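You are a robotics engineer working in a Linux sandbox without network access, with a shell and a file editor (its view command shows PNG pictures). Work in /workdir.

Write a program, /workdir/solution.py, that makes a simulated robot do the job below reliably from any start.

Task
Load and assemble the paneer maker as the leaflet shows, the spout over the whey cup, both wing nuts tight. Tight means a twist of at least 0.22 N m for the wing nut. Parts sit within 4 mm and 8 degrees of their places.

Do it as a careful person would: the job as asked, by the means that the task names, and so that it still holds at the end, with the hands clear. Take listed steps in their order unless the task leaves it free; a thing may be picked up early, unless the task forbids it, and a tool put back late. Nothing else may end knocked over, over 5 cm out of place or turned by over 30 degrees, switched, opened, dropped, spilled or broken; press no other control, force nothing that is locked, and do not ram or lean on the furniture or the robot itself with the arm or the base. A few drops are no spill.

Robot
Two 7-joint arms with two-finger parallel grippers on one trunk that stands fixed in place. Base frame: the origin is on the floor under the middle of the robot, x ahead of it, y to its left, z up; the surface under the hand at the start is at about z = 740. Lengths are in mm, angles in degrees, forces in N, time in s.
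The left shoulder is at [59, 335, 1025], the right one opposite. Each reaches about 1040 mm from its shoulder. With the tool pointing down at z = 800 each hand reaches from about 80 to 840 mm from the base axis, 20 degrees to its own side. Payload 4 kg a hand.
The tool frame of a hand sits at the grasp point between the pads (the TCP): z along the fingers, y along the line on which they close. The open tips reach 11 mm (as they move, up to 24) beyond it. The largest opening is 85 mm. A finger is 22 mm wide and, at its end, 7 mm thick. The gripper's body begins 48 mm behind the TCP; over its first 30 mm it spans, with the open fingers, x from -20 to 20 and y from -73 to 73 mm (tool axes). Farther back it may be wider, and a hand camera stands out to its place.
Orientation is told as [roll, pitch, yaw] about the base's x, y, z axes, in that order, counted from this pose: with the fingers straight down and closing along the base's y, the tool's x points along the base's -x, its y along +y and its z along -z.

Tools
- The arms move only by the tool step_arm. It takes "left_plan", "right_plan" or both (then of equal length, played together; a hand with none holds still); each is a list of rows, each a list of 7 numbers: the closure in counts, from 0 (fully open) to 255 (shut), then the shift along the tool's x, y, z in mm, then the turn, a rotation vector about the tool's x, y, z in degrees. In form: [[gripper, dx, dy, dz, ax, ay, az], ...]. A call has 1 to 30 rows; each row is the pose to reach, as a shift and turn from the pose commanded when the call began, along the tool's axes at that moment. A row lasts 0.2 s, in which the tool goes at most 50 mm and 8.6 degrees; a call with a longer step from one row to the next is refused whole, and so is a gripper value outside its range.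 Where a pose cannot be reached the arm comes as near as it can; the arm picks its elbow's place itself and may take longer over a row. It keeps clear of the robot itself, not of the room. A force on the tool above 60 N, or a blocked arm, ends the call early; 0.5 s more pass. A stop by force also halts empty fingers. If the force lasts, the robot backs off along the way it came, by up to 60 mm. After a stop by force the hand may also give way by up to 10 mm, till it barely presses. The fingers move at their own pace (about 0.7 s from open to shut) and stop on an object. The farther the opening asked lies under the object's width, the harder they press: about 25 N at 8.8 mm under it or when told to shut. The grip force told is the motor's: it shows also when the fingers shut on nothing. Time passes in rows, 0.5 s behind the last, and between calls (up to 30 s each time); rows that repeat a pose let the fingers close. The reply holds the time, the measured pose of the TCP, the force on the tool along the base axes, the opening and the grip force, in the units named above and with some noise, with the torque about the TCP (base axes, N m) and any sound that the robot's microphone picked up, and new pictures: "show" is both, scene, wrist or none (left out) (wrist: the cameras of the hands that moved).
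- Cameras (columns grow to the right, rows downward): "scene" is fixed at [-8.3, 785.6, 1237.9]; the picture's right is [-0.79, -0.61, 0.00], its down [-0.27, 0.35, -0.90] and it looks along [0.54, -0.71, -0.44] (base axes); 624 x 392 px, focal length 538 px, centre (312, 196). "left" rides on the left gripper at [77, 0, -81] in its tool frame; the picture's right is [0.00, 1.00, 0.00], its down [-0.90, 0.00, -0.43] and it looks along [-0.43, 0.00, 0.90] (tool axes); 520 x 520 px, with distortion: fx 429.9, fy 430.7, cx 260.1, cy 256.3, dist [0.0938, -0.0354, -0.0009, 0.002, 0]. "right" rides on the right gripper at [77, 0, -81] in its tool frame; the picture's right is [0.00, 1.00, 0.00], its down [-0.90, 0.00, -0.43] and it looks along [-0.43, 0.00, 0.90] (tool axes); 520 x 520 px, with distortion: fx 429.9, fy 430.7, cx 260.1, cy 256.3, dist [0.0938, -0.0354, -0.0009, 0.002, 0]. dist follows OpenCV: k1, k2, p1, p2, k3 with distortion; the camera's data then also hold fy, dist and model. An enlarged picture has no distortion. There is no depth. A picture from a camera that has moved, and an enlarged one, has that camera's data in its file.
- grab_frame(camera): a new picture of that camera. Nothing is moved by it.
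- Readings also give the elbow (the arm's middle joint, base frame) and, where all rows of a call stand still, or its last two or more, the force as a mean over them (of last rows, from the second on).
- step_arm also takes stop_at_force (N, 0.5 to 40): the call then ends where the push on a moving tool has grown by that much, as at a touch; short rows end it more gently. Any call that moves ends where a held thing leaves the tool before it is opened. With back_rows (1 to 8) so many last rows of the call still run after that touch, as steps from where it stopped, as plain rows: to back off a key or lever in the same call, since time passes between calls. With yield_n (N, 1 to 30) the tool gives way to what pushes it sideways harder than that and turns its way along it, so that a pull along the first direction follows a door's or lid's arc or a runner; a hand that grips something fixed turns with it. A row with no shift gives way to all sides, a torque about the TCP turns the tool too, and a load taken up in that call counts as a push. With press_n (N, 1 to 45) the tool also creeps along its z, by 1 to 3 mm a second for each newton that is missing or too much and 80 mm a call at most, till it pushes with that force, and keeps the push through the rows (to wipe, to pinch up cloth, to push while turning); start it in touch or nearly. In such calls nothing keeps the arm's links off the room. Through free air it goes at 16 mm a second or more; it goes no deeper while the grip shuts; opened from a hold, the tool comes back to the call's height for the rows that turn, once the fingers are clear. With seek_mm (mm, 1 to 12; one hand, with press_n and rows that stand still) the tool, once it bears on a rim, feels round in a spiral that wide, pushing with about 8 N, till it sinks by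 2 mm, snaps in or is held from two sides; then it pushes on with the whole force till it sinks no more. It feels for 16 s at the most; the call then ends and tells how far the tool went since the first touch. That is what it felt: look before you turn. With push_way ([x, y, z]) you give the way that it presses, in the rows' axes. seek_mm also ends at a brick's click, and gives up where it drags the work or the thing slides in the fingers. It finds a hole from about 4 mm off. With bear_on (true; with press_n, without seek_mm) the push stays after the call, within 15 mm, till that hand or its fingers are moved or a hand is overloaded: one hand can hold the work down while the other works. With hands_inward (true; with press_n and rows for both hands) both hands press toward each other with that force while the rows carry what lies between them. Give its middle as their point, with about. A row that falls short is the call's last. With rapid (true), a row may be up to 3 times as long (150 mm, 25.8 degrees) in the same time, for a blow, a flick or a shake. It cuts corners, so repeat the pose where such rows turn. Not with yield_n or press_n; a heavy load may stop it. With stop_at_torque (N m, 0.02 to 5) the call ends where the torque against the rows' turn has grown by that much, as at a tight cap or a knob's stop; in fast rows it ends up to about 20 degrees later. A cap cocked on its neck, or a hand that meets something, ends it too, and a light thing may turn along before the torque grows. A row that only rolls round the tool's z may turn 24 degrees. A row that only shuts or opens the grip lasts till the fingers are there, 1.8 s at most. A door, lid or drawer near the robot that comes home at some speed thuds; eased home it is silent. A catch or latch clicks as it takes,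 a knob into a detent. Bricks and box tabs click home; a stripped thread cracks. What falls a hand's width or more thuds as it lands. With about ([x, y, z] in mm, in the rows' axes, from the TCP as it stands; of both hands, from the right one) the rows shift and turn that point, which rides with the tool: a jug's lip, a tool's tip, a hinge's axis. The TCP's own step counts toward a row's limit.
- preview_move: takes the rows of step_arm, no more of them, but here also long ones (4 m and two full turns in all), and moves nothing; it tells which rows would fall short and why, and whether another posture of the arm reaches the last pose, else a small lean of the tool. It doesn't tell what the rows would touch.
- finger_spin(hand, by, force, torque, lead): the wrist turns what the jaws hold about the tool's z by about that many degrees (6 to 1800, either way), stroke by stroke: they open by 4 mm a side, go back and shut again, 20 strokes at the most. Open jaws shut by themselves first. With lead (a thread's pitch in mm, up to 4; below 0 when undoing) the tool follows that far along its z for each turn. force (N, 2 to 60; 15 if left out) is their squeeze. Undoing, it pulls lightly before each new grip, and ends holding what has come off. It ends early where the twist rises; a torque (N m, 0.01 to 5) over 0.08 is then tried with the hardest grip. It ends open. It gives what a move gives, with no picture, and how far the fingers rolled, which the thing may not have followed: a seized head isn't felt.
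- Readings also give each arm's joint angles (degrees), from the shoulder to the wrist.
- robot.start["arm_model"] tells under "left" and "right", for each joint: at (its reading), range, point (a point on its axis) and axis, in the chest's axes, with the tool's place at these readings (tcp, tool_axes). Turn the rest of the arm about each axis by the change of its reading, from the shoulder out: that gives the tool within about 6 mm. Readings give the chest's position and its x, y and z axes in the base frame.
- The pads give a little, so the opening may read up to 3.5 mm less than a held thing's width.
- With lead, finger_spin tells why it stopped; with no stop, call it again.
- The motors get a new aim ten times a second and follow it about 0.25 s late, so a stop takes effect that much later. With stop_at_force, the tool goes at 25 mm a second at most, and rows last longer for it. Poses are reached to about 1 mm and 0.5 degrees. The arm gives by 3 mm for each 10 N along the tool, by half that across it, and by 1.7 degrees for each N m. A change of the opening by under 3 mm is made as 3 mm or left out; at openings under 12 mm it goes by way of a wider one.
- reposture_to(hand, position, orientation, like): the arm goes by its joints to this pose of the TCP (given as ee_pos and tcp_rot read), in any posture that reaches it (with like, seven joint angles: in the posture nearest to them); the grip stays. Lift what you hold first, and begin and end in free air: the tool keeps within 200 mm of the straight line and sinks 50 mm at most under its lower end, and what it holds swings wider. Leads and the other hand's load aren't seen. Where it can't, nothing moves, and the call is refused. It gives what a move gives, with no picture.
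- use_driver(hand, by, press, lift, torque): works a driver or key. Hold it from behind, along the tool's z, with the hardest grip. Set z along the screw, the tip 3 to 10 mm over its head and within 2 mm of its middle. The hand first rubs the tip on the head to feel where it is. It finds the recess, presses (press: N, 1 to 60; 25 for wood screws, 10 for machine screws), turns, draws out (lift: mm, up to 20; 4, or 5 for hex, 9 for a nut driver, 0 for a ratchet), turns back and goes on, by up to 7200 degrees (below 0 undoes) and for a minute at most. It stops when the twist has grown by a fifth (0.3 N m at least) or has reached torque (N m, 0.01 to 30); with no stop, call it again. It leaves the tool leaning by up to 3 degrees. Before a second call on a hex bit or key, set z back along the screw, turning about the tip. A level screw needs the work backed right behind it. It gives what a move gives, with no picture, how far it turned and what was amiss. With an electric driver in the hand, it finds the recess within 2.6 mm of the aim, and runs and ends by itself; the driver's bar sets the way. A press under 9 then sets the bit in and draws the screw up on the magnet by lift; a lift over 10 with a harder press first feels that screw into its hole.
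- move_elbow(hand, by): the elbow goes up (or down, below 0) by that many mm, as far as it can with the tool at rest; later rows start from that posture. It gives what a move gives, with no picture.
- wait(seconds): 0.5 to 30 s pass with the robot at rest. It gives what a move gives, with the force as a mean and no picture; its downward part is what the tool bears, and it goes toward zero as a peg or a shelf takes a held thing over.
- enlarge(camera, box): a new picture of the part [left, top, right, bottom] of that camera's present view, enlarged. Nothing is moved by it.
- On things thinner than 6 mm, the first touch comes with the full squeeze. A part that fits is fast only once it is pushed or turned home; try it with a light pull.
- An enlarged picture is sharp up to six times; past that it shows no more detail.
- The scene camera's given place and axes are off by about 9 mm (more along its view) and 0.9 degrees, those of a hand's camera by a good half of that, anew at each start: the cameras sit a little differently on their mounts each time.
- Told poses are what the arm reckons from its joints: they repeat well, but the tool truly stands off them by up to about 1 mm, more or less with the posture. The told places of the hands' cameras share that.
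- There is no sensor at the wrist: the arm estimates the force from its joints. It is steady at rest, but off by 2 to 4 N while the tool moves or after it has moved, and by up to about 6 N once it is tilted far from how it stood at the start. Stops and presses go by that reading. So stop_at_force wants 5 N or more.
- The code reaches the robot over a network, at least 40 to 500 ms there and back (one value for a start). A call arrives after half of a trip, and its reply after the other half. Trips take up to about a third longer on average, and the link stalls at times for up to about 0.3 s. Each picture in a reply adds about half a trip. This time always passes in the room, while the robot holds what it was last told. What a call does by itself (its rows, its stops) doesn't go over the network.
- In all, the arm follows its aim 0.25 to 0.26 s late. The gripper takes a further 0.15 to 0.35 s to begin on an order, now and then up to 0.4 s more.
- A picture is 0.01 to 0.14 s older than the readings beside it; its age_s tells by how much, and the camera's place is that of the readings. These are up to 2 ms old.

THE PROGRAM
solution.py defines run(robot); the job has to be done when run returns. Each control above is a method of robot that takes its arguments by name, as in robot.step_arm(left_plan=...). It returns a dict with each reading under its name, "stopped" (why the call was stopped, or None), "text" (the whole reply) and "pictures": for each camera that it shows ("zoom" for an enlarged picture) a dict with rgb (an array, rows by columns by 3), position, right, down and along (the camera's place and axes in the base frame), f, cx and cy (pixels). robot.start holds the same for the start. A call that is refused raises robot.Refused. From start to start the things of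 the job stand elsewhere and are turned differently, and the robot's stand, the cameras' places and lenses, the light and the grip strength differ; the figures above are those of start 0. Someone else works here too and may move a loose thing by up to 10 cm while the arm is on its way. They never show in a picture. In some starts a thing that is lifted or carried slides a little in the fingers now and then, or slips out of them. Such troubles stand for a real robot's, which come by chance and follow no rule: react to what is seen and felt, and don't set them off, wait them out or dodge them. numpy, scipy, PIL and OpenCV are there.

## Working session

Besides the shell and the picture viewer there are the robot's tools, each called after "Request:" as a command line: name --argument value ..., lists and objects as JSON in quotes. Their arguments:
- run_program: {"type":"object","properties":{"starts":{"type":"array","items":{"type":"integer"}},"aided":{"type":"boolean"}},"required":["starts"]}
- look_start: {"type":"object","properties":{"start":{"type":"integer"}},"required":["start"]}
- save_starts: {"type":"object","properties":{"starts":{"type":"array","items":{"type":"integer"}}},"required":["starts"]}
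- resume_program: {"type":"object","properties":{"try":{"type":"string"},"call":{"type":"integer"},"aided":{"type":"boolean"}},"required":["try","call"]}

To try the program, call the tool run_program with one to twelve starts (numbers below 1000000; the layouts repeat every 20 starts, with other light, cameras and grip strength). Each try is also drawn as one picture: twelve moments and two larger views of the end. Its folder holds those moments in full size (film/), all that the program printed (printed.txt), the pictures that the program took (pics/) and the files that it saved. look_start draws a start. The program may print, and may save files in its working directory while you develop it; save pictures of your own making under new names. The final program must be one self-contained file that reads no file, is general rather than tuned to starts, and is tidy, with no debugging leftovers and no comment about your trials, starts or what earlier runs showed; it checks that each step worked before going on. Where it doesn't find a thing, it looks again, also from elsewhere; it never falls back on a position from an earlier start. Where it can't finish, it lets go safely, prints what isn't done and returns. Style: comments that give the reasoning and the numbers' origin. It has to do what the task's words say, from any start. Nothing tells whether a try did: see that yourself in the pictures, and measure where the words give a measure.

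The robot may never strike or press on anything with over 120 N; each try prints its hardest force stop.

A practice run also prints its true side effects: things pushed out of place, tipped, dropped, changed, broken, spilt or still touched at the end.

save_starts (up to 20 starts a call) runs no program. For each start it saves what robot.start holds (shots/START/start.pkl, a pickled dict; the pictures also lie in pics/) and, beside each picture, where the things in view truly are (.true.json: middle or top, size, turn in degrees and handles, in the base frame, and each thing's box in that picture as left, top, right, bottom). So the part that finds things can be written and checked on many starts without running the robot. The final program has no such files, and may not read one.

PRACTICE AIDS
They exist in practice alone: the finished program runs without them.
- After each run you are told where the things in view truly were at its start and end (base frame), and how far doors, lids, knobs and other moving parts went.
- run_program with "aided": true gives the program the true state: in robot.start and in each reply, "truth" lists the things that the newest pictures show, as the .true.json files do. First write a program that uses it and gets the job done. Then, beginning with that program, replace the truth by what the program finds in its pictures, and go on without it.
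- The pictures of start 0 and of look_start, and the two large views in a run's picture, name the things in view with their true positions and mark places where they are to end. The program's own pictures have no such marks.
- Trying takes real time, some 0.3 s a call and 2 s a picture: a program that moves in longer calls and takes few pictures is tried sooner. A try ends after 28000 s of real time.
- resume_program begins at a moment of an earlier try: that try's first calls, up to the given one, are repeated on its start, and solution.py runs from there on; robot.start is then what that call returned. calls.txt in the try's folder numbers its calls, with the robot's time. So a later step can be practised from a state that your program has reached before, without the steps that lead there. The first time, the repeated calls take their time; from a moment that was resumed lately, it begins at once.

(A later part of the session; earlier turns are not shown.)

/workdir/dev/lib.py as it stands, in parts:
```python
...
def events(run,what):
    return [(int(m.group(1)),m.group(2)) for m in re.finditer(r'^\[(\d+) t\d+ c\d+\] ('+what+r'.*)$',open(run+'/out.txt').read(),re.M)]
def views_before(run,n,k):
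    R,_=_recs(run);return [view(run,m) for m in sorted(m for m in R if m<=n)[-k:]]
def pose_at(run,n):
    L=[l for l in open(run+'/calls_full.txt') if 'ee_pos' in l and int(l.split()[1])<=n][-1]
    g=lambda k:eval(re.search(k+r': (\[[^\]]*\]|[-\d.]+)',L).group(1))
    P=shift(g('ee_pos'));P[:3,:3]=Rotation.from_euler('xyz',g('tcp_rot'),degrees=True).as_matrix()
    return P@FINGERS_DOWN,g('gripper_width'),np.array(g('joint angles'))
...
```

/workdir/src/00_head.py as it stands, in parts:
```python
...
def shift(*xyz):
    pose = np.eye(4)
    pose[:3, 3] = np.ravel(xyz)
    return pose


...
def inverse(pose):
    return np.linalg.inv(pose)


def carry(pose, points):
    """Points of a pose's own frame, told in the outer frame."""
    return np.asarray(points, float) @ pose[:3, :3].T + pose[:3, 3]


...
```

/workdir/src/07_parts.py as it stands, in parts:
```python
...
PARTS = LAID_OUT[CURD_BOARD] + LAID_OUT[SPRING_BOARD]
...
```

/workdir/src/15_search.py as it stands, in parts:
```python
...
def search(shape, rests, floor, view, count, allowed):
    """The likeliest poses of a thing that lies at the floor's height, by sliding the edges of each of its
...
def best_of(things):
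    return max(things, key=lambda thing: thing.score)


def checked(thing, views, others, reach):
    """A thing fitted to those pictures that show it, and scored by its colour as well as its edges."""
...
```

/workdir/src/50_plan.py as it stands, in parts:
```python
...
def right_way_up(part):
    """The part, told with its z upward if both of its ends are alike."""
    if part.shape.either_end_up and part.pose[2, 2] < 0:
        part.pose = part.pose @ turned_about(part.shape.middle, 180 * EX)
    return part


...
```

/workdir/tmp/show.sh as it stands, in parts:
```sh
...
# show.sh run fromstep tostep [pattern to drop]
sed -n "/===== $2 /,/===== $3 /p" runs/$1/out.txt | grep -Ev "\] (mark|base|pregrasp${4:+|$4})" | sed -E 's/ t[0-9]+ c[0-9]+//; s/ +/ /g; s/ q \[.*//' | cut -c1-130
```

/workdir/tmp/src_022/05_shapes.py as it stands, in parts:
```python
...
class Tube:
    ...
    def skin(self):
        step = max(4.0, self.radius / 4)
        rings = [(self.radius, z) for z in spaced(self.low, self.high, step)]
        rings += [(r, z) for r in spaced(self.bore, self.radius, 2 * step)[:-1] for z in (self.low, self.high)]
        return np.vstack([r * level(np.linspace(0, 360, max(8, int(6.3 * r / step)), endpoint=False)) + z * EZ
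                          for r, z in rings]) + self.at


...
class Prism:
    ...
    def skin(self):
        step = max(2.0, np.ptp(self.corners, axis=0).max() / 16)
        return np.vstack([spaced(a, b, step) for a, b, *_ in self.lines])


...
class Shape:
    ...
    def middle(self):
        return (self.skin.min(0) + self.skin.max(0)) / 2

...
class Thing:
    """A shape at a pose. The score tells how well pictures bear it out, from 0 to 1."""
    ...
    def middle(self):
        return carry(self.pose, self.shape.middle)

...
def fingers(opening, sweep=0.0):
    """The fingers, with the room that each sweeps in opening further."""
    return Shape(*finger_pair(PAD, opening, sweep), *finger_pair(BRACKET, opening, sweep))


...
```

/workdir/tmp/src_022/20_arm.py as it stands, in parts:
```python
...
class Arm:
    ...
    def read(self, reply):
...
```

Request:
run_program --starts '[20,21,24,25,26,27,28,32,33,36,37,38]' --aided true

```text
start 20: the program ran to its end; ended at 670 s after 367 calls; force stops 0; side effects: none; picture: runs/028_start20/film.png
truly, at the start (base frame, mm): paneer maker base middle [468.0, 32.0, 846.0], turned 169.0 degrees; drip dish middle [606.0, 411.0, 759.0], turned -40.0 degrees; whey cup middle [344.0, -166.0, 762.0], turned 71.0 degrees; drain disc middle [378.0, 370.0, 754.0], turned 103.0 degrees; cake of curd middle [474.0, 343.0, 758.0], turned -72.0 degrees; drain disc middle [474.0, 450.0, 754.0], turned -84.0 degrees; cake of curd middle [369.0, 217.0, 758.0], turned 9.0 degrees; cheese hoop middle [561.0, 238.0, 781.0], turned 23.0 degrees; follower middle [451.0, 232.0, 768.0], turned 13.0 degrees; press bar middle [580.0, -236.0, 757.0], turned -76.0 degrees; spring seat middle [319.0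, -354.0, 750.0], turned 89.0 degrees; press spring middle [399.0, -175.0, 765.0], turned 130.0 degrees; thick washer middle [477.0, -172.0, 752.0], turned 149.0 degrees; spring seat middle [464.0, -231.0, 754.0], turned -19.0 degrees; press spring middle [512.0, -289.0, 765.0], turned 164.0 degrees; thick washer middle [510.0, -348.0, 752.0], turned -173.0 degrees
truly, at the end (base frame, mm): paneer maker base middle [468.0, 32.0, 846.0], turned 169.0 degrees; drip dish middle [606.0, 411.0, 759.0], turned -40.0 degrees; whey cup middle [479.0, 89.0, 774.0], turned 79.0 degrees; drain disc middle [378.0, 370.0, 754.0], turned 103.0 degrees; cake of curd middle [474.0, 343.0, 758.0], turned -72.0 degrees; drain disc middle [474.0, 450.0, 754.0], turned -84.0 degrees; cake of curd middle [369.0, 217.0, 758.0], turned 9.0 degrees; cheese hoop middle [561.0, 238.0, 781.0], turned 23.0 degrees; follower middle [451.0, 232.0, 768.0], turned 13.0 degrees; press bar middle [464.0, 7.0, 886.0], turned -10.0 degrees; spring seat middle [542.0, -7.0, 897.0], turned 36.0 degrees; press spring middle [385.0, 22.0, 916.0], turned 162.0 degrees; thick washer middle [386.0, 22.0, 933.0], turned 163.0 degrees; spring seat middle [385.0, 22.0, 897.0], turned 15.0 degrees; press spring middle [543.0, -7.0, 916.0], turned -176.0 degrees; thick washer middle [543.0, -7.0, 933.0], turned -135.0 degrees
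1 retries; undone 0

start 21: the program ran to its end; ended at 1121 s after 462 calls; force stops 0; side effects: none; picture: runs/028_start21/film.png
truly, at the start (base frame, mm): paneer maker base middle [418.0, 60.0, 846.0], turned 1.0 degrees; drip dish middle [595.0, 480.0, 756.0], turned 167.0 degrees; whey cup middle [314.0, -235.0, 759.0], turned 173.0 degrees; drain disc middle [322.0, 485.0, 751.0], turned -46.0 degrees; cake of curd middle [422.0, 456.0, 758.0], turned -154.0 degrees; drain disc middle [365.0, 356.0, 754.0], turned -95.0 degrees; cake of curd middle [326.0, 270.0, 758.0], turned 175.0 degrees; cheese hoop middle [593.0, 268.0, 781.0], turned 122.0 degrees; follower middle [437.0, 268.0, 768.0], turned 151.0 degrees; press bar middle [562.0, -210.0, 757.0], turned -90.0 degrees; spring seat middle [405.0, -129.0, 754.0], turned -76.0 degrees; press spring middle [630.0, -167.0, 748.0], turned 104.0 degrees; thick washer middle [502.0, -177.0, 752.0], turned 11.0 degrees; spring seat middle [437.0, -292.0, 754.0], turned -35.0 degrees; press spring middle [338.0, -163.0, 765.0], turned 47.0 degrees; thick washer middle [377.0, -261.0, 752.0], turned -70.0 degrees
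truly, at the end (base frame, mm): paneer maker base middle [418.0, 60.0, 846.0], turned 1.0 degrees; drip dish middle [595.0, 480.0, 756.0], turned 167.0 degrees; whey cup middle [420.0, 2.0, 774.0], turned 80.0 degrees; drain disc middle [322.0, 485.0, 751.0], turned -46.0 degrees; cake of curd middle [422.0, 456.0, 758.0], turned -154.0 degrees; drain disc middle [365.0, 356.0, 754.0], turned -95.0 degrees; cake of curd middle [326.0, 270.0, 758.0], turned 175.0 degrees; cheese hoop middle [593.0, 268.0, 781.0], turned 122.0 degrees; follower middle [437.0, 268.0, 768.0], turned 151.0 degrees; press bar middle [417.0, 85.0, 886.0], turned -179.0 degrees; spring seat middle [498.0, 87.0, 897.0], turned -66.0 degrees; press spring middle [338.0, 84.0, 916.0], turned -157.0 degrees; thick washer middle [338.0, 83.0, 933.0], turned 55.0 degrees; spring seat middle [338.0, 83.0, 897.0], turned 5.0 degrees; press spring middle [498.0, 88.0, 916.0], turned -21.0 degrees; thick washer middle [498.0, 87.0, 933.0], turned -36.0 degrees
18 retries; undone 2

start 24: the program ran to its end; ended at 343 s after 144 calls; force stops 0; side effects: none; picture: runs/028_start24/film.png
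truly, at the start (base frame, mm): paneer maker base middle [645.0, 73.0, 846.0], turned -1.0 degrees; drip dish middle [815.0, 496.0, 758.0], turned -8.0 degrees; whey cup middle [638.0, -278.0, 762.0], turned -171.0 degrees; drain disc middle [773.0, 246.0, 751.0], turned -45.0 degrees; cake of curd middle [669.0, 465.0, 758.0], turned -90.0 degrees; drain disc middle [557.0, 375.0, 754.0], turned -94.0 degrees; cake of curd middle [533.0, 247.0, 754.0], turned 24.0 degrees; cheese hoop middle [756.0, 379.0, 781.0], turned -113.0 degrees; follower middle [591.0, 486.0, 768.0], turned -142.0 degrees; press bar middle [798.0, -241.0, 757.0], turned 86.0 degrees; spring seat middle [724.0, -266.0, 754.0], turned -55.0 degrees; press spring middle [567.0, -125.0, 765.0], turned -90.0 degrees; thick washer middle [567.0, -248.0, 752.0], turned -132.0 degrees; spring seat middle [701.0, -173.0, 754.0], turned 167.0 degrees; press spring middle [539.0, -162.0, 765.0], turned 102.0 degrees; thick washer middle [701.0, -120.0, 752.0], turned 91.0 degrees
truly, at the end (base frame, mm): paneer maker base middle [645.0, 73.0, 846.0], turned -1.0 degrees; drip dish middle [815.0, 496.0, 758.0], turned -8.0 degrees; whey cup middle [645.0, 14.0, 774.0], turned -107.0 degrees; drain disc middle [773.0, 246.0, 751.0], turned -45.0 degrees; cake of curd middle [669.0, 465.0, 758.0], turned -90.0 degrees; drain disc middle [557.0, 375.0, 754.0], turned -94.0 degrees; cake of curd middle [533.0, 247.0, 754.0], turned 24.0 degrees; cheese hoop middle [756.0, 379.0, 781.0], turned -113.0 degrees; follower middle [591.0, 486.0, 768.0], turned -142.0 degrees; press bar middle [832.0, -223.0, 747.0], turned 90.0 degrees; spring seat middle [724.0, -266.0, 754.0], turned -55.0 degrees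; press spring middle [567.0, -125.0, 765.0], turned -90.0 degrees; thick washer middle [567.0, -248.0, 752.0], turned -132.0 degrees; spring seat middle [701.0, -173.0, 754.0], turned 167.0 degrees; press spring middle [539.0, -162.0, 765.0], turned 102.0 degrees; thick washer middle [701.0, -120.0, 752.0], turned 91.0 degrees
8 retries; undone 9

start 25: the program did not end by itself; ended at 184 s after 70 calls; force stops 0; side effects: none; picture: runs/028_start25/film.png
truly, at the start (base frame, mm): paneer maker base middle [525.0, -13.0, 846.0], turned -82.0 degrees; drip dish middle [663.0, 349.0, 757.0], turned -84.0 degrees; whey cup middle [489.0, -401.0, 762.0], turned 140.0 degrees; drain disc middle [674.0, 247.0, 750.0], turned 151.0 degrees; cake of curd middle [420.0, 389.0, 758.0], turned -33.0 degrees; drain disc middle [545.0, 413.0, 750.0], turned 128.0 degrees; cake of curd middle [497.0, 268.0, 758.0], turned -90.0 degrees; cheese hoop middle [592.0, 184.0, 781.0], turned 93.0 degrees; follower middle [360.0, 169.0, 764.0], turned 79.0 degrees; press bar middle [612.0, -254.0, 757.0], turned -76.0 degrees; spring seat middle [662.0, -384.0, 751.0], turned -138.0 degrees; press spring middle [457.0, -350.0, 765.0], turned -4.0 degrees; thick washer middle [474.0, -242.0, 752.0], turned 111.0 degrees; spring seat middle [577.0, -399.0, 754.0], turned -38.0 degrees; press spring middle [544.0, -290.0, 765.0], turned 141.0 degrees; thick washer middle [517.0, -226.0, 752.0], turned -13.0 degrees
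truly, at the end (base frame, mm): paneer maker base middle [525.0, -13.0, 846.0], turned -82.0 degrees; drip dish middle [663.0, 349.0, 757.0], turned -84.0 degrees; whey cup middle [489.0, -401.0, 762.0], turned 140.0 degrees; drain disc middle [674.0, 247.0, 750.0], turned 151.0 degrees; cake of curd middle [420.0, 389.0, 758.0], turned -33.0 degrees; drain disc middle [545.0, 413.0, 750.0], turned 128.0 degrees; cake of curd middle [497.0, 268.0, 758.0], turned -90.0 degrees; cheese hoop middle [592.0, 184.0, 781.0], turned 93.0 degrees; follower middle [360.0, 169.0, 764.0], turned 79.0 degrees; press bar middle [612.0, -254.0, 757.0], turned -76.0 degrees; spring seat middle [662.0, -384.0, 751.0], turned -138.0 degrees; press spring middle [457.0, -350.0, 765.0], turned -4.0 degrees; thick washer middle [474.0, -242.0, 752.0], turned 111.0 degrees; spring seat middle [577.0, -399.0, 754.0], turned -38.0 degrees; press spring middle [544.0, -290.0, 765.0], turned 141.0 degrees; thick washer middle [517.0, -226.0, 752.0], turned -13.0 degrees

start 26: the program ran to its end; ended at 910 s after 405 calls; force stops 0; side effects: none; picture: runs/028_start26/film.png
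truly, at the start (base frame, mm): paneer maker base middle [693.0, -137.0, 846.0], turned 16.0 degrees; drip dish middle [740.0, 309.0, 758.0], turned -171.0 degrees; whey cup middle [697.0, -496.0, 762.0], turned -88.0 degrees; drain disc middle [824.0, 164.0, 750.0], turned -165.0 degrees; cake of curd middle [638.0, 310.0, 755.0], turned 80.0 degrees; drain disc middle [563.0, 165.0, 754.0], turned -85.0 degrees; cake of curd middle [669.0, 63.0, 758.0], turned -3.0 degrees; cheese hoop middle [812.0, 58.0, 777.0], turned -109.0 degrees; follower middle [516.0, 64.0, 764.0], turned 164.0 degrees; press bar middle [790.0, -471.0, 757.0], turned 89.0 degrees; spring seat middle [724.0, -352.0, 754.0], turned 82.0 degrees; press spring middle [650.0, -449.0, 765.0], turned 64.0 degrees; thick washer middle [657.0, -362.0, 752.0], turned -178.0 degrees; spring seat middle [714.0, -412.0, 754.0], turned 12.0 degrees; press spring middle [507.0, -434.0, 748.0], turned -82.0 degrees; thick washer middle [576.0, -334.0, 752.0], turned -4.0 degrees
truly, at the end (base frame, mm): paneer maker base middle [693.0, -137.0, 846.0], turned 16.0 degrees; drip dish middle [740.0, 309.0, 758.0], turned -171.0 degrees; whey cup middle [708.0, -193.0, 774.0], turned -101.0 degrees; drain disc middle [824.0, 164.0, 750.0], turned -165.0 degrees; cake of curd middle [638.0, 310.0, 755.0], turned 80.0 degrees; drain disc middle [563.0, 165.0, 754.0], turned -85.0 degrees; cake of curd middle [669.0, 63.0, 758.0], turned -3.0 degrees; cheese hoop middle [812.0, 58.0, 777.0], turned -109.0 degrees; follower middle [516.0, 64.0, 764.0], turned 164.0 degrees; press bar middle [686.0, -113.0, 886.0], turned -164.0 degrees; spring seat middle [763.0, -91.0, 897.0], turned 138.0 degrees;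 press spring middle [610.0, -135.0, 916.0], turned 91.0 degrees; thick washer middle [762.0, -91.0, 933.0], turned -102.0 degrees; spring seat middle [609.0, -136.0, 897.0], turned 45.0 degrees; press spring middle [762.0, -91.0, 916.0], turned -50.0 degrees; thick washer middle [609.0, -135.0, 933.0], turned 54.0 degrees
4 retries; undone 0

start 27: the program ran to its end; ended at 719 s after 327 calls; force stops 0; side effects: none; picture: runs/028_start27/film.png
truly, at the start (base frame, mm): paneer maker base middle [654.0, 106.0, 846.0], turned 89.0 degrees; drip dish middle [605.0, 502.0, 758.0], turned 16.0 degrees; whey cup middle [642.0, -259.0, 762.0], turned 5.0 degrees; drain disc middle [477.0, 493.0, 751.0], turned 14.0 degrees; cake of curd middle [478.0, 393.0, 755.0], turned -108.0 degrees; drain disc middle [497.0, 265.0, 754.0], turned 134.0 degrees; cake of curd middle [611.0, 394.0, 758.0], turned -88.0 degrees; cheese hoop middle [744.0, 329.0, 781.0], turned -36.0 degrees; follower middle [613.0, 284.0, 768.0], turned 90.0 degrees; press bar middle [730.0, -163.0, 757.0], turned -71.0 degrees; spring seat middle [487.0, -121.0, 754.0], turned 40.0 degrees; press spring middle [488.0, -282.0, 765.0], turned 120.0 degrees; thick washer middle [759.0, -297.0, 751.0], turned 44.0 degrees; spring seat middle [650.0, -195.0, 754.0], turned -154.0 degrees; press spring middle [609.0, -190.0, 765.0], turned -97.0 degrees; thick washer middle [462.0, -208.0, 742.0], turned -9.0 degrees
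truly, at the end (base frame, mm): paneer maker base middle [654.0, 106.0, 846.0], turned 89.0 degrees; drip dish middle [605.0, 502.0, 758.0], turned 16.0 degrees; whey cup middle [712.0, 105.0, 774.0], turned 47.0 degrees; drain disc middle [477.0, 493.0, 751.0], turned 14.0 degrees; cake of curd middle [478.0, 393.0, 755.0], turned -108.0 degrees; drain disc middle [497.0, 265.0, 754.0], turned 134.0 degrees; cake of curd middle [611.0, 394.0, 758.0], turned -88.0 degrees; cheese hoop middle [744.0, 329.0, 781.0], turned -36.0 degrees; follower middle [613.0, 284.0, 768.0], turned 90.0 degrees; press bar middle [629.0, 106.0, 886.0], turned 89.0 degrees; spring seat middle [630.0, 187.0, 897.0], turned 71.0 degrees; press spring middle [630.0, 187.0, 916.0], turned 82.0 degrees; thick washer middle [760.0, -297.0, 751.0], turned 42.0 degrees; spring seat middle [628.0, 27.0, 897.0], turned -137.0 degrees; press spring middle [629.0, 27.0, 916.0], turned -62.0 degrees; thick washer middle [630.0, 186.0, 933.0], turned -16.0 degrees
8 retries; undone 3

start 28: the program ran to its end; ended at 1234 s after 438 calls; force stops 0; side effects: none; picture: runs/028_start28/film.png
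truly, at the start (base frame, mm): paneer maker base middle [427.0, -3.0, 846.0], turned -11.0 degrees; drip dish middle [609.0, 386.0, 758.0], turned -92.0 degrees; whey cup middle [457.0, -330.0, 762.0], turned -90.0 degrees; drain disc middle [334.0, 264.0, 754.0], turned -177.0 degrees; cake of curd middle [373.0, 458.0, 758.0], turned 83.0 degrees; drain disc middle [336.0, 350.0, 753.0], turned -141.0 degrees; cake of curd middle [580.0, 297.0, 758.0], turned 89.0 degrees; cheese hoop middle [456.0, 457.0, 781.0], turned -16.0 degrees; follower middle [411.0, 217.0, 768.0], turned 50.0 degrees; press bar middle [519.0, -355.0, 757.0], turned -92.0 degrees; spring seat middle [454.0, -187.0, 754.0], turned -1.0 degrees; press spring middle [331.0, -183.0, 765.0], turned 159.0 degrees; thick washer middle [598.0, -186.0, 752.0], turned 116.0 degrees; spring seat middle [520.0, -180.0, 754.0], turned -150.0 degrees; press spring middle [623.0, -312.0, 748.0], turned -95.0 degrees; thick washer middle [394.0, -208.0, 752.0], turned -24.0 degrees
truly, at the end (base frame, mm): paneer maker base middle [427.0, -2.0, 846.0], turned -11.0 degrees; drip dish middle [609.0, 386.0, 758.0], turned -92.0 degrees; whey cup middle [416.0, -59.0, 774.0], turned -37.0 degrees; drain disc middle [334.0, 264.0, 754.0], turned -177.0 degrees; cake of curd middle [373.0, 458.0, 758.0], turned 83.0 degrees; drain disc middle [336.0, 350.0, 753.0], turned -141.0 degrees; cake of curd middle [580.0, 297.0, 758.0], turned 89.0 degrees; cheese hoop middle [456.0, 457.0, 781.0], turned -16.0 degrees; follower middle [411.0, 217.0, 768.0], turned 50.0 degrees; press bar middle [433.0, 22.0, 886.0], turned -11.0 degrees; spring seat middle [511.0, 7.0, 897.0], turned 19.0 degrees; press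 spring middle [511.0, 7.0, 916.0], turned 125.0 degrees; thick washer middle [354.0, 37.0, 933.0], turned 162.0 degrees; spring seat middle [354.0, 38.0, 897.0], turned -116.0 degrees; press spring middle [355.0, 37.0, 916.0], turned 109.0 degrees; thick washer middle [511.0, 7.0, 933.0], turned -12.0 degrees
16 retries; undone 2

start 32: the program ran to its end; ended at 1730 s after 786 calls; force stops 0; side effects: none; picture: runs/028_start32/film.png
truly, at the start (base frame, mm): paneer maker base middle [687.0, -13.0, 846.0], turned -87.0 degrees; drip dish middle [816.0, 376.0, 758.0], turned -142.0 degrees; whey cup middle [729.0, -380.0, 762.0], turned 9.0 degrees; drain disc middle [567.0, 397.0, 754.0], turned 92.0 degrees; cake of curd middle [679.0, 351.0, 758.0], turned -99.0 degrees; drain disc middle [550.0, 255.0, 754.0], turned 53.0 degrees; cake of curd middle [670.0, 152.0, 758.0], turned -124.0 degrees; cheese hoop middle [691.0, 234.0, 781.0], turned 167.0 degrees; follower middle [528.0, 146.0, 763.0], turned 148.0 degrees; press bar middle [784.0, -240.0, 757.0], turned 69.0 degrees; spring seat middle [513.0, -401.0, 744.0], turned -43.0 degrees; press spring middle [642.0, -303.0, 765.0], turned -74.0 degrees; thick washer middle [664.0, -221.0, 752.0], turned 55.0 degrees; spring seat middle [518.0, -256.0, 750.0], turned -71.0 degrees; press spring middle [622.0, -266.0, 765.0], turned -58.0 degrees; thick washer middle [604.0, -219.0, 752.0], turned 66.0 degrees
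truly, at the end (base frame, mm): paneer maker base middle [690.0, -19.0, 846.0], turned -89.0 degrees; drip dish middle [816.0, 376.0, 758.0], turned -142.0 degrees; whey cup middle [632.0, -20.0, 774.0], turned 39.0 degrees; drain disc middle [567.0, 397.0, 754.0], turned 92.0 degrees; cake of curd middle [679.0, 351.0, 758.0], turned -99.0 degrees; drain disc middle [550.0, 255.0, 754.0], turned 53.0 degrees; cake of curd middle [670.0, 152.0, 758.0], turned -124.0 degrees; cheese hoop middle [691.0, 234.0, 781.0], turned 167.0 degrees; follower middle [528.0, 146.0, 763.0], turned 148.0 degrees; press bar middle [714.0, -19.0, 886.0], turned 91.0 degrees; spring seat middle [715.0, -99.0, 897.0], turned 134.0 degrees; press spring middle [713.0, 61.0, 916.0], turned 8.0 degrees; thick washer middle [715.0, -98.0, 933.0], turned 63.0 degrees; spring seat middle [713.0, 61.0, 897.0], turned 76.0 degrees; press spring middle [715.0, -99.0, 916.0], turned -18.0 degrees; thick washer middle [713.0, 61.0, 933.0], turned 30.0 degrees
7 retries; undone 1

start 33: the program ran to its end; ended at 761 s after 385 calls; force stops 0; side effects: none; picture: runs/028_start33/film.png
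truly, at the start (base frame, mm): paneer maker base middle [541.0, -29.0, 846.0], turned 69.0 degrees; drip dish middle [597.0, 368.0, 758.0], turned -59.0 degrees; whey cup middle [557.0, -380.0, 762.0], turned -90.0 degrees; drain disc middle [435.0, 366.0, 752.0], turned -2.0 degrees; cake of curd middle [577.0, 255.0, 758.0], turned -91.0 degrees; drain disc middle [430.0, 292.0, 752.0], turned -168.0 degrees; cake of curd middle [556.0, 164.0, 758.0], turned 153.0 degrees; cheese hoop middle [664.0, 209.0, 781.0], turned -161.0 degrees; follower middle [415.0, 209.0, 764.0], turned 110.0 degrees; press bar middle [686.0, -360.0, 757.0], turned 85.0 degrees; spring seat middle [409.0, -243.0, 744.0], turned -100.0 degrees; press spring middle [505.0, -222.0, 765.0], turned -144.0 degrees; thick washer middle [508.0, -339.0, 752.0], turned 125.0 degrees; spring seat middle [444.0, -384.0, 754.0], turned -21.0 degrees; press spring middle [523.0, -293.0, 765.0], turned -44.0 degrees; thick washer middle [611.0, -395.0, 752.0], turned -40.0 degrees
truly, at the end (base frame, mm): paneer maker base middle [541.0, -29.0, 846.0], turned 69.0 degrees; drip dish middle [597.0, 368.0, 758.0], turned -59.0 degrees; whey cup middle [594.0, -50.0, 774.0], turned -60.0 degrees; drain disc middle [435.0, 366.0, 752.0], turned -2.0 degrees; cake of curd middle [577.0, 255.0, 758.0], turned -91.0 degrees; drain disc middle [430.0, 292.0, 752.0], turned -168.0 degrees; cake of curd middle [556.0, 164.0, 758.0], turned 153.0 degrees; cheese hoop middle [664.0, 209.0, 781.0], turned -161.0 degrees; follower middle [415.0, 209.0, 764.0], turned 110.0 degrees; press bar middle [517.0, -20.0, 886.0], turned 70.0 degrees; spring seat middle [546.0, 54.0, 897.0], turned -74.0 degrees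; press spring middle [488.0, -95.0, 916.0], turned -125.0 degrees; spring seat middle [489.0, -95.0, 897.0], turned 16.0 degrees; press spring middle [545.0, 54.0, 916.0], turned -6.0 degrees; thick washer middle [489.0, -95.0, 933.0], turned 10.0 degrees; wing nut middle [489.0, -95.0, 953.0], turned -163.0 degrees
3 retries; undone 0

start 36: the program ran to its end; ended at 1495 s after 780 calls; force stops 0; side effects: none; picture: runs/028_start36/film.png
truly, at the start (base frame, mm): paneer maker base middle [571.0, 59.0, 846.0], turned 164.0 degrees; drip dish middle [712.0, 487.0, 758.0], turned -166.0 degrees; whey cup middle [569.0, -280.0, 762.0], turned -159.0 degrees; drain disc middle [426.0, 260.0, 752.0], turned 152.0 degrees; cake of curd middle [594.0, 481.0, 758.0], turned 32.0 degrees; drain disc middle [410.0, 508.0, 744.0], turned 170.0 degrees; cake of curd middle [684.0, 317.0, 758.0], turned -151.0 degrees; cheese hoop middle [511.0, 469.0, 781.0], turned 174.0 degrees; follower middle [457.0, 344.0, 768.0], turned -110.0 degrees; press bar middle [662.0, -210.0, 757.0], turned -90.0 degrees; spring seat middle [411.0, -290.0, 744.0], turned 67.0 degrees; press spring middle [603.0, -155.0, 765.0], turned -18.0 degrees; thick washer middle [539.0, -191.0, 752.0], turned -109.0 degrees; spring seat middle [712.0, -277.0, 751.0], turned -77.0 degrees; press spring middle [501.0, -188.0, 765.0], turned -86.0 degrees; thick washer middle [504.0, -248.0, 752.0], turned 159.0 degrees
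truly, at the end (base frame, mm): paneer maker base middle [571.0, 59.0, 846.0], turned 164.0 degrees; drip dish middle [712.0, 487.0, 758.0], turned -166.0 degrees; whey cup middle [586.0, 114.0, 774.0], turned -119.0 degrees; drain disc middle [426.0, 260.0, 752.0], turned 152.0 degrees; cake of curd middle [594.0, 481.0, 758.0], turned 32.0 degrees; drain disc middle [410.0, 508.0, 744.0], turned 170.0 degrees; cake of curd middle [684.0, 317.0, 758.0], turned -151.0 degrees; cheese hoop middle [511.0, 469.0, 781.0], turned 174.0 degrees; follower middle [457.0, 345.0, 768.0], turned -110.0 degrees; press bar middle [563.0, 34.0, 886.0], turned 164.0 degrees; spring seat middle [487.0, 57.0, 897.0], turned 103.0 degrees; press spring middle [640.0, 13.0, 916.0], turned -167.0 degrees; thick washer middle [487.0, 57.0, 933.0], turned -80.0 degrees; spring seat middle [640.0, 12.0, 897.0], turned 28.0 degrees; press spring middle [486.0, 57.0, 916.0], turned -69.0 degrees; thick washer middle [640.0, 12.0, 933.0], turned -98.0 degrees
10 retries; undone 1

start 37: the program ran to its end; ended at 1493 s after 705 calls; force stops 0; side effects: none; picture: runs/028_start37/film.png
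truly, at the start (base frame, mm): paneer maker base middle [481.0, -33.0, 846.0], turned 98.0 degrees; drip dish middle [633.0, 391.0, 757.0], turned 33.0 degrees; whey cup middle [534.0, -361.0, 762.0], turned 120.0 degrees; drain disc middle [394.0, 325.0, 751.0], turned -114.0 degrees; cake of curd middle [396.0, 140.0, 754.0], turned 148.0 degrees; drain disc middle [490.0, 350.0, 754.0], turned 36.0 degrees; cake of curd middle [528.0, 254.0, 758.0], turned -88.0 degrees; cheese hoop middle [648.0, 215.0, 781.0], turned -31.0 degrees; follower middle [550.0, 179.0, 768.0], turned 175.0 degrees; press bar middle [658.0, -350.0, 757.0], turned -131.0 degrees; spring seat middle [447.0, -336.0, 754.0], turned 0.0 degrees; press spring middle [364.0, -352.0, 755.0], turned 104.0 degrees; thick washer middle [570.0, -217.0, 752.0], turned 166.0 degrees; spring seat middle [373.0, -267.0, 752.0], turned 92.0 degrees; press spring middle [608.0, -227.0, 765.0], turned -68.0 degrees; thick washer middle [444.0, -282.0, 752.0], turned -180.0 degrees
truly, at the end (base frame, mm): paneer maker base middle [480.0, -32.0, 846.0], turned 97.0 degrees; drip dish middle [633.0, 391.0, 757.0], turned 33.0 degrees; whey cup middle [538.0, -24.0, 774.0], turned 153.0 degrees; drain disc middle [394.0, 325.0, 751.0], turned -114.0 degrees; cake of curd middle [396.0, 140.0, 754.0], turned 148.0 degrees; drain disc middle [490.0, 350.0, 754.0], turned 36.0 degrees; cake of curd middle [528.0, 254.0, 758.0], turned -88.0 degrees; cheese hoop middle [648.0, 215.0, 781.0], turned -31.0 degrees; follower middle [550.0, 179.0, 768.0], turned 175.0 degrees; press bar middle [456.0, -36.0, 886.0], turned -82.0 degrees; spring seat middle [445.0, 44.0, 897.0], turned 45.0 degrees; press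 spring middle [445.0, 44.0, 916.0], turned 104.0 degrees; thick washer middle [466.0, -114.0, 933.0], turned -173.0 degrees; spring seat middle [466.0, -114.0, 897.0], turned 56.0 degrees; press spring middle [466.0, -114.0, 916.0], turned -35.0 degrees; thick washer middle [446.0, 44.0, 933.0], turned -154.0 degrees
12 retries; undone 1

start 38: the program did not end by itself; ended at 166 s after 71 calls; force stops 0; side effects: none; picture: runs/028_start38/film.png
truly, at the start (base frame, mm): paneer maker base middle [661.0, -63.0, 846.0], turned -1.0 degrees; drip dish middle [776.0, 313.0, 758.0], turned -164.0 degrees; whey cup middle [641.0, -433.0, 762.0], turned -92.0 degrees; drain disc middle [542.0, 229.0, 754.0], turned -112.0 degrees; cake of curd middle [643.0, 272.0, 758.0], turned -83.0 degrees; drain disc middle [520.0, 111.0, 750.0], turned 132.0 degrees; cake of curd middle [652.0, 191.0, 758.0], turned -83.0 degrees; cheese hoop middle [792.0, 147.0, 781.0], turned -52.0 degrees; follower middle [622.0, 105.0, 768.0], turned -83.0 degrees; press bar middle [799.0, -447.0, 756.0], turned 54.0 degrees; spring seat middle [801.0, -283.0, 752.0], turned 54.0 degrees; press spring middle [526.0, -442.0, 765.0], turned -172.0 degrees; thick washer middle [683.0, -279.0, 752.0], turned -92.0 degrees; spring seat middle [618.0, -293.0, 754.0], turned -123.0 degrees; press spring middle [525.0, -321.0, 765.0], turned -107.0 degrees; thick washer middle [677.0, -367.0, 752.0], turned -107.0 degrees
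truly, at the end (base frame, mm): paneer maker base middle [661.0, -63.0, 846.0], turned -1.0 degrees; drip dish middle [776.0, 313.0, 758.0], turned -164.0 degrees; whey cup middle [641.0, -433.0, 762.0], turned -92.0 degrees; drain disc middle [542.0, 229.0, 754.0], turned -112.0 degrees; cake of curd middle [643.0, 272.0, 758.0], turned -83.0 degrees; drain disc middle [520.0, 111.0, 750.0], turned 132.0 degrees; cake of curd middle [652.0, 191.0, 758.0], turned -83.0 degrees; cheese hoop middle [792.0, 147.0, 781.0], turned -52.0 degrees; follower middle [622.0, 105.0, 768.0], turned -83.0 degrees; press bar middle [799.0, -447.0, 756.0], turned 54.0 degrees; spring seat middle [801.0, -283.0, 752.0], turned 54.0 degrees; press spring middle [526.0, -442.0, 765.0], turned -172.0 degrees; thick washer middle [683.0, -279.0, 752.0], turned -92.0 degrees; spring seat middle [618.0, -293.0, 754.0], turned -123.0 degrees; press spring middle [525.0, -321.0, 765.0], turned -107.0 degrees; thick washer middle [677.0, -367.0, 752.0], turned -107.0 degrees
```

```bash
cd /workdir; cat > tmp/why.sh <<'E'
#!/bin/bash
for d in runs/$1_start*; do echo "${d#runs/}: $(grep -E '^(Trying|FAILED|Stopped|The hand|[A-Za-z]*Error)' $d/out.txt | sed -E 's/Trying again: (the )?//; s/\.$//' | cut -c1-70 | uniq -c | sed -E 's/^ +1 //; s/^ +//' | tr '\n' ';')"; done
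E
chmod +x tmp/why.sh; tmp/why.sh 028; for s in 25 38; do tail -2 runs/028_start$s/out.txt | cut -c1-150; cat runs/028_start$s/printed.txt | tail -3; tail -1 runs/028_start$s/calls_full.txt | cut -c1-100; done
```

```text
028_start20: jaws closed to 29 mm, which is not the wing nut;
028_start21: press bar is no longer where it was;spring seat is not in the fingers;wing nut is not in the fingers;jaws closed to 25 mm, which is not the wing nut;6 there is no way to take the wing nut;FAILED the wing nut could not be fitted;8 there is no way to take the wing nut;FAILED the wing nut could not be fitted;
028_start24: press bar is not in the fingers;7 there is no way to take the press bar;FAILED the press bar could not be fitted;
028_start25: 
028_start26: 2 arm cannot get there;jaws closed to 12 mm, which is not the thick washer;jaws closed to 31 mm, which is not the wing nut;
028_start27: 8 there is no way to take the thick washer;FAILED the thick washer could not be fitted;
028_start28: 2 wing nut is not in the fingers;5 there is no way to take the wing nut;jaws closed to 30 mm, which is not the wing nut;FAILED the wing nut could not be fitted;8 there is no way to take the wing nut;FAILED the wing nut could not be fitted;
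028_start32: jaws closed to 26 mm, which is not the wing nut;wing nut is not in the fingers;5 wing nut does not go into its place;FAILED the wing nut could not be fitted;
028_start33: 2 arm cannot get there;jaws closed to 30 mm, which is not the wing nut;
028_start36: 2 arm cannot get there;press spring is not in the fingers;2 wing nut is not in the fingers;2 wing nut is not where it seemed to be;3 wing nut does not go into its place;FAILED the wing nut could not be fitted;
028_start37: arm cannot get there;press bar is not in the fingers;spring seat is no longer where it was;spring seat is not where it seemed to be;2 jaws closed to 29 mm, which is not the wing nut;wing nut is not in the fingers;2 wing nut is not where it seemed to be;no wing nut is to be seen;2 there is no way to take the wing nut;FAILED the wing nut could not be fitted;
028_start38: 
     cheese hoop s=0.52 [590.7 187.  780. ] tilt 5 gap -3.6
     drip dish s=0.51 [661.6 349.6 757.1] tilt 9 gap -0.7
## 70 enlarge {'camera': 'left', 'box': [220, 220, 520, 520]} => 1.78 times; it has an f, cx and cy 
     follower s=0.59 [623.4 104.1 767.6] tilt 2 gap -1.3
     drip dish s=0.37 [776.9 312.2 756.9] tilt 0 gap -1.2
## 71 enlarge {'camera': 'right', 'box': [220, 220, 520, 520]} => 1.78 times; it has an f, cx and cy
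```

```bash
cd /workdir && export OMP_NUM_THREADS=1 OPENBLAS_NUM_THREADS=1; ls runs/028_start25 | grep -v jpg; tail -2 runs/028_start25/calls.txt; grep -E "survey|fixture" runs/028_start25/out.txt runs/028_start38/out.txt runs/028_start20/out.txt| cut -c1-70; ls -l --time-style=full-iso runs/028_start{25,38}/{calls_full.txt,film.png} runs/028_start20/*survey* runs/028_start20/film.png| awk '{print $7,$9}'; free -m | head -2; cat /sys/fs/cgroup/memory.max /sys/fs/cgroup/memory.events 2>/dev/null
```

```text
calls.txt
calls_full.txt
film
film.png
out.txt
pics
printed.txt
solution.py
views.pkl
69 183.7 s enlarge
70 184.1 s enlarge
runs/028_start25/out.txt:[54 t158 c15] fixture base s=0.57 [525.6 -12.
runs/028_start25/out.txt:[54 t158 c16] fixture curd board s=0.35 [514.
runs/028_start25/out.txt:[54 t158 c17] fixture spring board s=0.42 [56
runs/028_start25/out.txt:[58 t169 c22] survey [515. 270. 745.]
runs/028_start38/out.txt:[54 t138 c13] fixture base s=0.60 [662.  -62.
runs/028_start38/out.txt:[54 t138 c13] fixture curd board s=0.35 [673.
runs/028_start38/out.txt:[54 t138 c14] fixture spring board s=0.42 [ 6
runs/028_start38/out.txt:[58 t150 c19] survey [674. 194. 745.]
runs/028_start20/out.txt:[54 t142 c12] fixture base s=0.59 [469.9  32.
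runs/028_start20/out.txt:[54 t142 c12] fixture curd board s=0.46 [474.
runs/028_start20/out.txt:[54 t142 c13] fixture spring board s=0.49 [ 4
runs/028_start20/out.txt:[58 t152 c18] survey [474. 328. 745.]
runs/028_start20/out.txt:[71 t164 c34] survey [ 468. -260.  751.]
runs/028_start20/out.txt:[165 t324 c46] survey [ 469. -259.  751.]
11:37:36.112984842 runs/028_start20/d0058_survey.jpg
11:38:40.418513123 runs/028_start20/d0071_survey.jpg
11:42:44.558523421 runs/028_start20/d0165_survey.jpg
00:00:00.000000000 runs/028_start20/film.png
11:39:29.138515178 runs/028_start25/calls_full.txt
00:00:00.000000000 runs/028_start25/film.png
11:39:16.690514653 runs/028_start38/calls_full.txt
00:00:00.000000000 runs/028_start38/film.png
               total        used        free      shared  buff/cache   available
Mem:            3984         347        3582          13         285        3636
```

```bash
cd /workdir && grep -B4 -A1 "] grip" runs/028_start*/out.txt | grep -A5 "examine wing nut.*tilt [0-9][0-9]" | grep -E "plan|grip" | sed -E 's/runs.028_start([0-9]+).out.txt./\1/; s/ t[0-9]+ c[0-9]+//; s/ +/ /g; s/direct//; s/cost [0-9.]+//' | paste - - | sed -E 's/\t[0-9]+\[[0-9]+\]//; s/([0-9]\.[0-9])[0-9]/\1/g' | cut -c1-160
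```

```text
20[304] plan right   H [-6.7 0. 20.6] lean 75 tilts 15 75 sweep 6.0 grip left 0.0 w 29.2 g 0.4 miss [-0.9 -0.5 1.6] F [-1.3 0.3 -0.2]
20[345] plan right   H [-14.2 -0. 16.9] lean 90 tilts 3 90 sweep 6.0 grip left 0.0 w 39.2 g 37.3 miss [-0. -0.2 -0.3] F [-0.7 0.4 3.3]
21[365] plan right   H [-6.7 0. 20.6] lean 75 tilts 15 75 sweep 6.0 grip left 0.0 w 38.9 g 26.4 miss [-0.5 0.8 -0.4] F [1.5 2.5 2.4]
21[392] plan left   H [-6.7 0. 20.6] lean 75 tilts 15 75 sweep 6.0 grip left 0.0 w 24.8 g 2.0 miss [-1.1 0.7 6.4] F [-0.8 0.9 2.1]
26[313] plan right   H [-3.0 -0. 27.0] lean 45 tilts 46 45 sweep 6.0 grip left 0.0 w 31.4 g 0.2 miss [ 2.0 -1.0 2.8] F [2.1 0.3 5.5]
26[325] plan right   H [-2.1 -0. 24.8] lean 45 tilts 45 45 sweep 6.0 grip left 0.0 w 39.2 g 20.7 miss [-0.2 0.2 -0.6] F [-0.4 1. 0.6]
26[362] plan right  ASIDE H [ 7.9 -8.5 26.8] lean 90 tilts 13 10 sweep 6.0 grip left 0.0 w 11.1 g 10.6 miss [-0.8 -0.0 -1.3] F [-1.2 0.9 2.2]
26[382] plan right   H [14.2 0. 16.9] lean 90 tilts 1 90 sweep 6.0 grip left 0.0 w 38.9 g 21.6 miss [ 0.3 0.1 -1.9] F [0.1 1.3 2.1]
28[290] plan right   H [-6.7 0. 20.6] lean 75 tilts 15 75 sweep 6.0 grip left 0.0 w 38.8 g 18.6 miss [0.8 0.2 0.0] F [-1.4 -0.8 0.6]
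28[331] plan right   H [20.7 -0. 13.3] lean 105 tilts 15 105 sweep 6.0 grip left 0.0 w 38.8 g 18.8 miss [-0.1 -0.4 -0. ] F [-0.3 -1.7 2.6]
28[396] plan right   H [ 2.1 -0. 30.3] lean 20 tilts 11 20 sweep 4.0 grip left 0.0 w 29.5 g 2.2 miss [-0.3 0.7 3.7] F [-3.5 0. 6.8]
32[303] plan right   H [-6.7 0. 20.6] lean 75 tilts 15 75 sweep 3.0 grip left 0.0 w 26.0 g 4.0 miss [1.7 4.8 4.2] F [1.2 5.2 6.7]
32[315] plan right  ASIDE H [ 7. -8.5 26.9] lean 90 tilts 27 0 sweep 4.0 grip left 0.0 w 11.2 g 21.1 miss [ 0.7 -0.2 1.1] F [-0.8 -0.9 4.8]
32[333] plan right   H [ 6.7 -0. 20.6] lean 75 tilts 14 75 sweep 6.0 grip left 0.0 w 38.8 g 35.1 miss [0.2 0.1 0.8] F [-2.6 0. 3.4]
33[322] plan right   H [-6.7 0. 20.6] lean 75 tilts 17 75 sweep 3.0 grip left 0.0 w 29.7 g 1.0 miss [1.6 1.2 4.8] F [0.9 0.8 0.9]
33[334] plan right   H [-14.2 -0. 16.9] lean 90 tilts 3 90 sweep 6.0 grip left 0.0 w 38.9 g 34.0 miss [ 0.5 0.3 -0.0] F [1.3 0.1 2.2]
33[359] plan right   H [-21.2 -0. 16.9] lean 90 tilts 19 90 sweep 6.0 grip left 0.0 w 39.6 g 36.7 miss [-0.0 0.2 -1.6 ] F [-1.2 -0.5 0.7]
36[355] plan right   H [-6.7 0. 20.6] lean 75 tilts 16 75 sweep 6.0 grip left 0.0 w 38.8 g 31.1 miss [-0.2 0.3 -0.0] F [0.2 2.2 5.4]
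36[385] plan right  ASIDE H [ 7. -8.5 22.9] lean 90 tilts 19 0 sweep 6.0 grip left 0.0 w 15.6 g 32.5 miss [ 0.0 -0.0 -0.3 ] F [-0.3 1.6 5.7]
36[413] plan right   H [-14.2 -0. 16.9] lean 90 tilts 2 90 sweep 6.0 grip left 0.0 w 38.8 g 34.6 miss [ 0.2 0.0 -0.1 ] F [-1.1 -0.5 5.6]
37[353] plan right  ASIDE H [ 7.3 -8.5 19.9] lean 90 tilts 9 10 sweep 6.0 grip left 0.0 w 15.2 g 27.3 miss [ 0.1 -0.3 -0.6] F [ 0.5 0.8 -0.1]
37[372] plan right   H [-12.9 -0. 15.7] lean 90 tilts 1 90 sweep 6.0 grip left 0.0 w 29.2 g 0.7 miss [0.2 0.4 1.1] F [0.5 1. 5.1]
37[410] plan right   H [-6.7 0. 20.6] lean 75 tilts 15 75 sweep 6.0 grip left 0.0 w 29.2 g 2.2 miss [ 1.8 -1.6 2.2] F [-0.3 -3.3 6.3]
37[422] plan right  ASIDE H [ 7. -8.5 26.9] lean 90 tilts 28 0 sweep 4.0 grip left 0.0 w 11.2 g 17.7 miss [ 1.0 -0.0 1.3] F [ 1.3 -1.3 7.5]
37[440] plan right   H [14.2 0. 16.9] lean 90 tilts 1 90 sweep 6.0 grip left 0.0 w 38.8 g 26.0 miss [ 0.0 0.1 -1.1] F [ 1. -0.1 3.1]
```

```bash
cd /workdir && export OMP_NUM_THREADS=1 OPENBLAS_NUM_THREADS=1; cat >> dev/lib.py <<'E'
def examined(run,n):
    l=[l for m,l in events(run,'examine') if m==n][0];K=[k for k in PARTS if k.name in l][0]
    m=np.array(re.search(r'\[([^\]]*)\]',l).group(1).split(),float);V=views_before(run,n,2)
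    c=best_of(checked(Thing(K,shift(m)@r@shift(-K.middle)),V,[],3) for r in K.rests+K.spills[::3])
    return right_way_up(checked(checked(c,V,[],2.5),V,[],1.2))
E
cat > tmp/t11.py <<'E'
exec(open('/workdir/dev/lib.py').read())
for s in(20,21,26,28,32,33,36,37):
    run=f'runs/028_start{s}';G=events(run,'grip');PG=events(run,'pregrasp')
    for n,l in events(run,'plan'):
        e=[x for m,x in events(run,'examine') if m==n][0]
        if 'nut' not in e or 'ASIDE' in l or re.search('tilt [0-9] ',e): continue
        g=[(m,x) for m,x in G if n<m<n+9]
        if not g: continue
        m,x=g[0];t=examined(run,n);P,w,_=pose_at(run,m-1)
        ends=carry(t.pose,[[19.8,0,13],[-19.8,0,13]]);ends=ends[np.argsort(ends[:,2])];loc=carry(inverse(P),ends)
        print(s,n,re.search('lean \d+',l).group(),re.search(' w [\d.]+',x).group(),'roll %.0f'%abs(np.degrees(np.arcsin(t.pose[2,0]))),'z %.1f'%t.middle[2],'tip z %.1f'%Thing(fingers(40),P).skin[:,2].min(),'low',(loc[0]-[0,0,22.5]).round(1),'high',(loc[1]-[0,0,22.5]).round(1))
E
python3 tmp/t11.py 2>&1 | grep -v Warn | sed -E 's/ +/ /g'
```

```text
 print(s,n,re.search('lean \d+',l).group(),re.search(' w [\d.]+',x).group(),'roll %.0f'%abs(np.degrees(np.arcsin(t.pose[2,0]))),'z %.1f'%t.middle[2],'tip z %.1f'%Thing(fingers(40),P).skin[:,2].min(),'low',(loc[0]-[0,0,22.5]).round(1),'high',(loc[1]-[0,0,22.5]).round(1))
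 print(s,n,re.search('lean \d+',l).group(),re.search(' w [\d.]+',x).group(),'roll %.0f'%abs(np.degrees(np.arcsin(t.pose[2,0]))),'z %.1f'%t.middle[2],'tip z %.1f'%Thing(fingers(40),P).skin[:,2].min(),'low',(loc[0]-[0,0,22.5]).round(1),'high',(loc[1]-[0,0,22.5]).round(1))
20 304 lean 75 w 29.2 roll 17 z 757.3 tip z 749.1 low [ 6. 19.4 -1.1] high [ 3.2 -18.7 -11.6]
20 345 lean 90 w 39.2 roll 19 z 757.2 tip z 749.3 low [-1.4 18.8 -1.1] high [ -1.4 -19.2 -12.1]
21 365 lean 75 w 38.9 roll 17 z 756.9 tip z 748.9 low [ 7.4 -18.9 -1.3] high [ 4.4 19.2 -11.8]
21 392 lean 75 w 24.8 roll 17 z 757.5 tip z 749.2 low [ 7. 18.2 -1.4] high [ 4.3 -19.9 -12. ]
26 313 lean 45 w 31.4 roll 17 z 759.0 tip z 751.0 low [ 7.5 -19.4 0.4] high [-0.1 18.7 -7.3]
26 325 lean 45 w 39.2 roll 18 z 757.9 tip z 748.8 low [ 10. -18.8 -3.3] high [ 2. 19.2 -11. ]
26 382 lean 90 w 38.9 roll 17 z 757.8 tip z 749.7 low [ 0.6 -18.8 -2. ] high [ 0.6 19.2 -12.8]
28 290 lean 75 w 38.8 roll 17 z 757.0 tip z 749.7 low [ 6.9 19.7 -0.4] high [ 3.9 -18.3 -11.1]
28 331 lean 105 w 38.8 roll 17 z 746.9 tip z 738.9 low [ 9.4 19.6 -1.8] high [ 6.6 -18.5 -12.3]
28 396 lean 20 w 29.5 roll 1 z 757.2 tip z 751.2 low [ 11.9 -18.1 0. ] high [ 1.4 19.3 -7.6]
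32 303 lean 75 w 26.0 roll 18 z 757.0 tip z 749.2 low [ 7.3 -18.5 -0.5] high [ 4.6 19.6 -11.1]
32 333 lean 75 w 38.8 roll 17 z 756.2 tip z 748.2 low [ -6.8 -19.1 -1. ] high [ -3.8 18.9 -11.5]
33 322 lean 75 w 29.7 roll 17 z 757.1 tip z 749.2 low [ 7.3 18.7 -0.7] high [ 4.4 -19.3 -11.2]
33 334 lean 90 w 38.9 roll 18 z 757.1 tip z 748.7 low [-1.7 19.2 -1.6] high [ -1.7 -18.9 -12.4]
33 359 lean 90 w 39.6 roll 19 z 757.1 tip z 741.0 low [ -8.1 -19.2 -7.1] high [-8.1 20.4 -7.1]
36 355 lean 75 w 38.8 roll 17 z 757.5 tip z 749.5 low [ 7.6 -19.2 -1. ] high [ 4.7 18.9 -11.5]
36 413 lean 90 w 38.8 roll 17 z 757.0 tip z 748.5 low [ -1.1 -19.1 -1.9] high [ -1.1 19. -12.9]
37 372 lean 90 w 29.2 roll 16 z 756.6 tip z 748.6 low [ -0.5 -18.8 -2.5] high [ -0.4 19.3 -13.5]
37 410 lean 75 w 29.2 roll 17 z 757.2 tip z 749.0 low [ 5.9 18.9 -0.8] high [ 3.1 -19.1 -11.4]
37 440 lean 90 w 38.8 roll 17 z 757.0 tip z 748.8 low [ 2. -18.8 -2.2] high [ 2. 19.3 -13.1]
```

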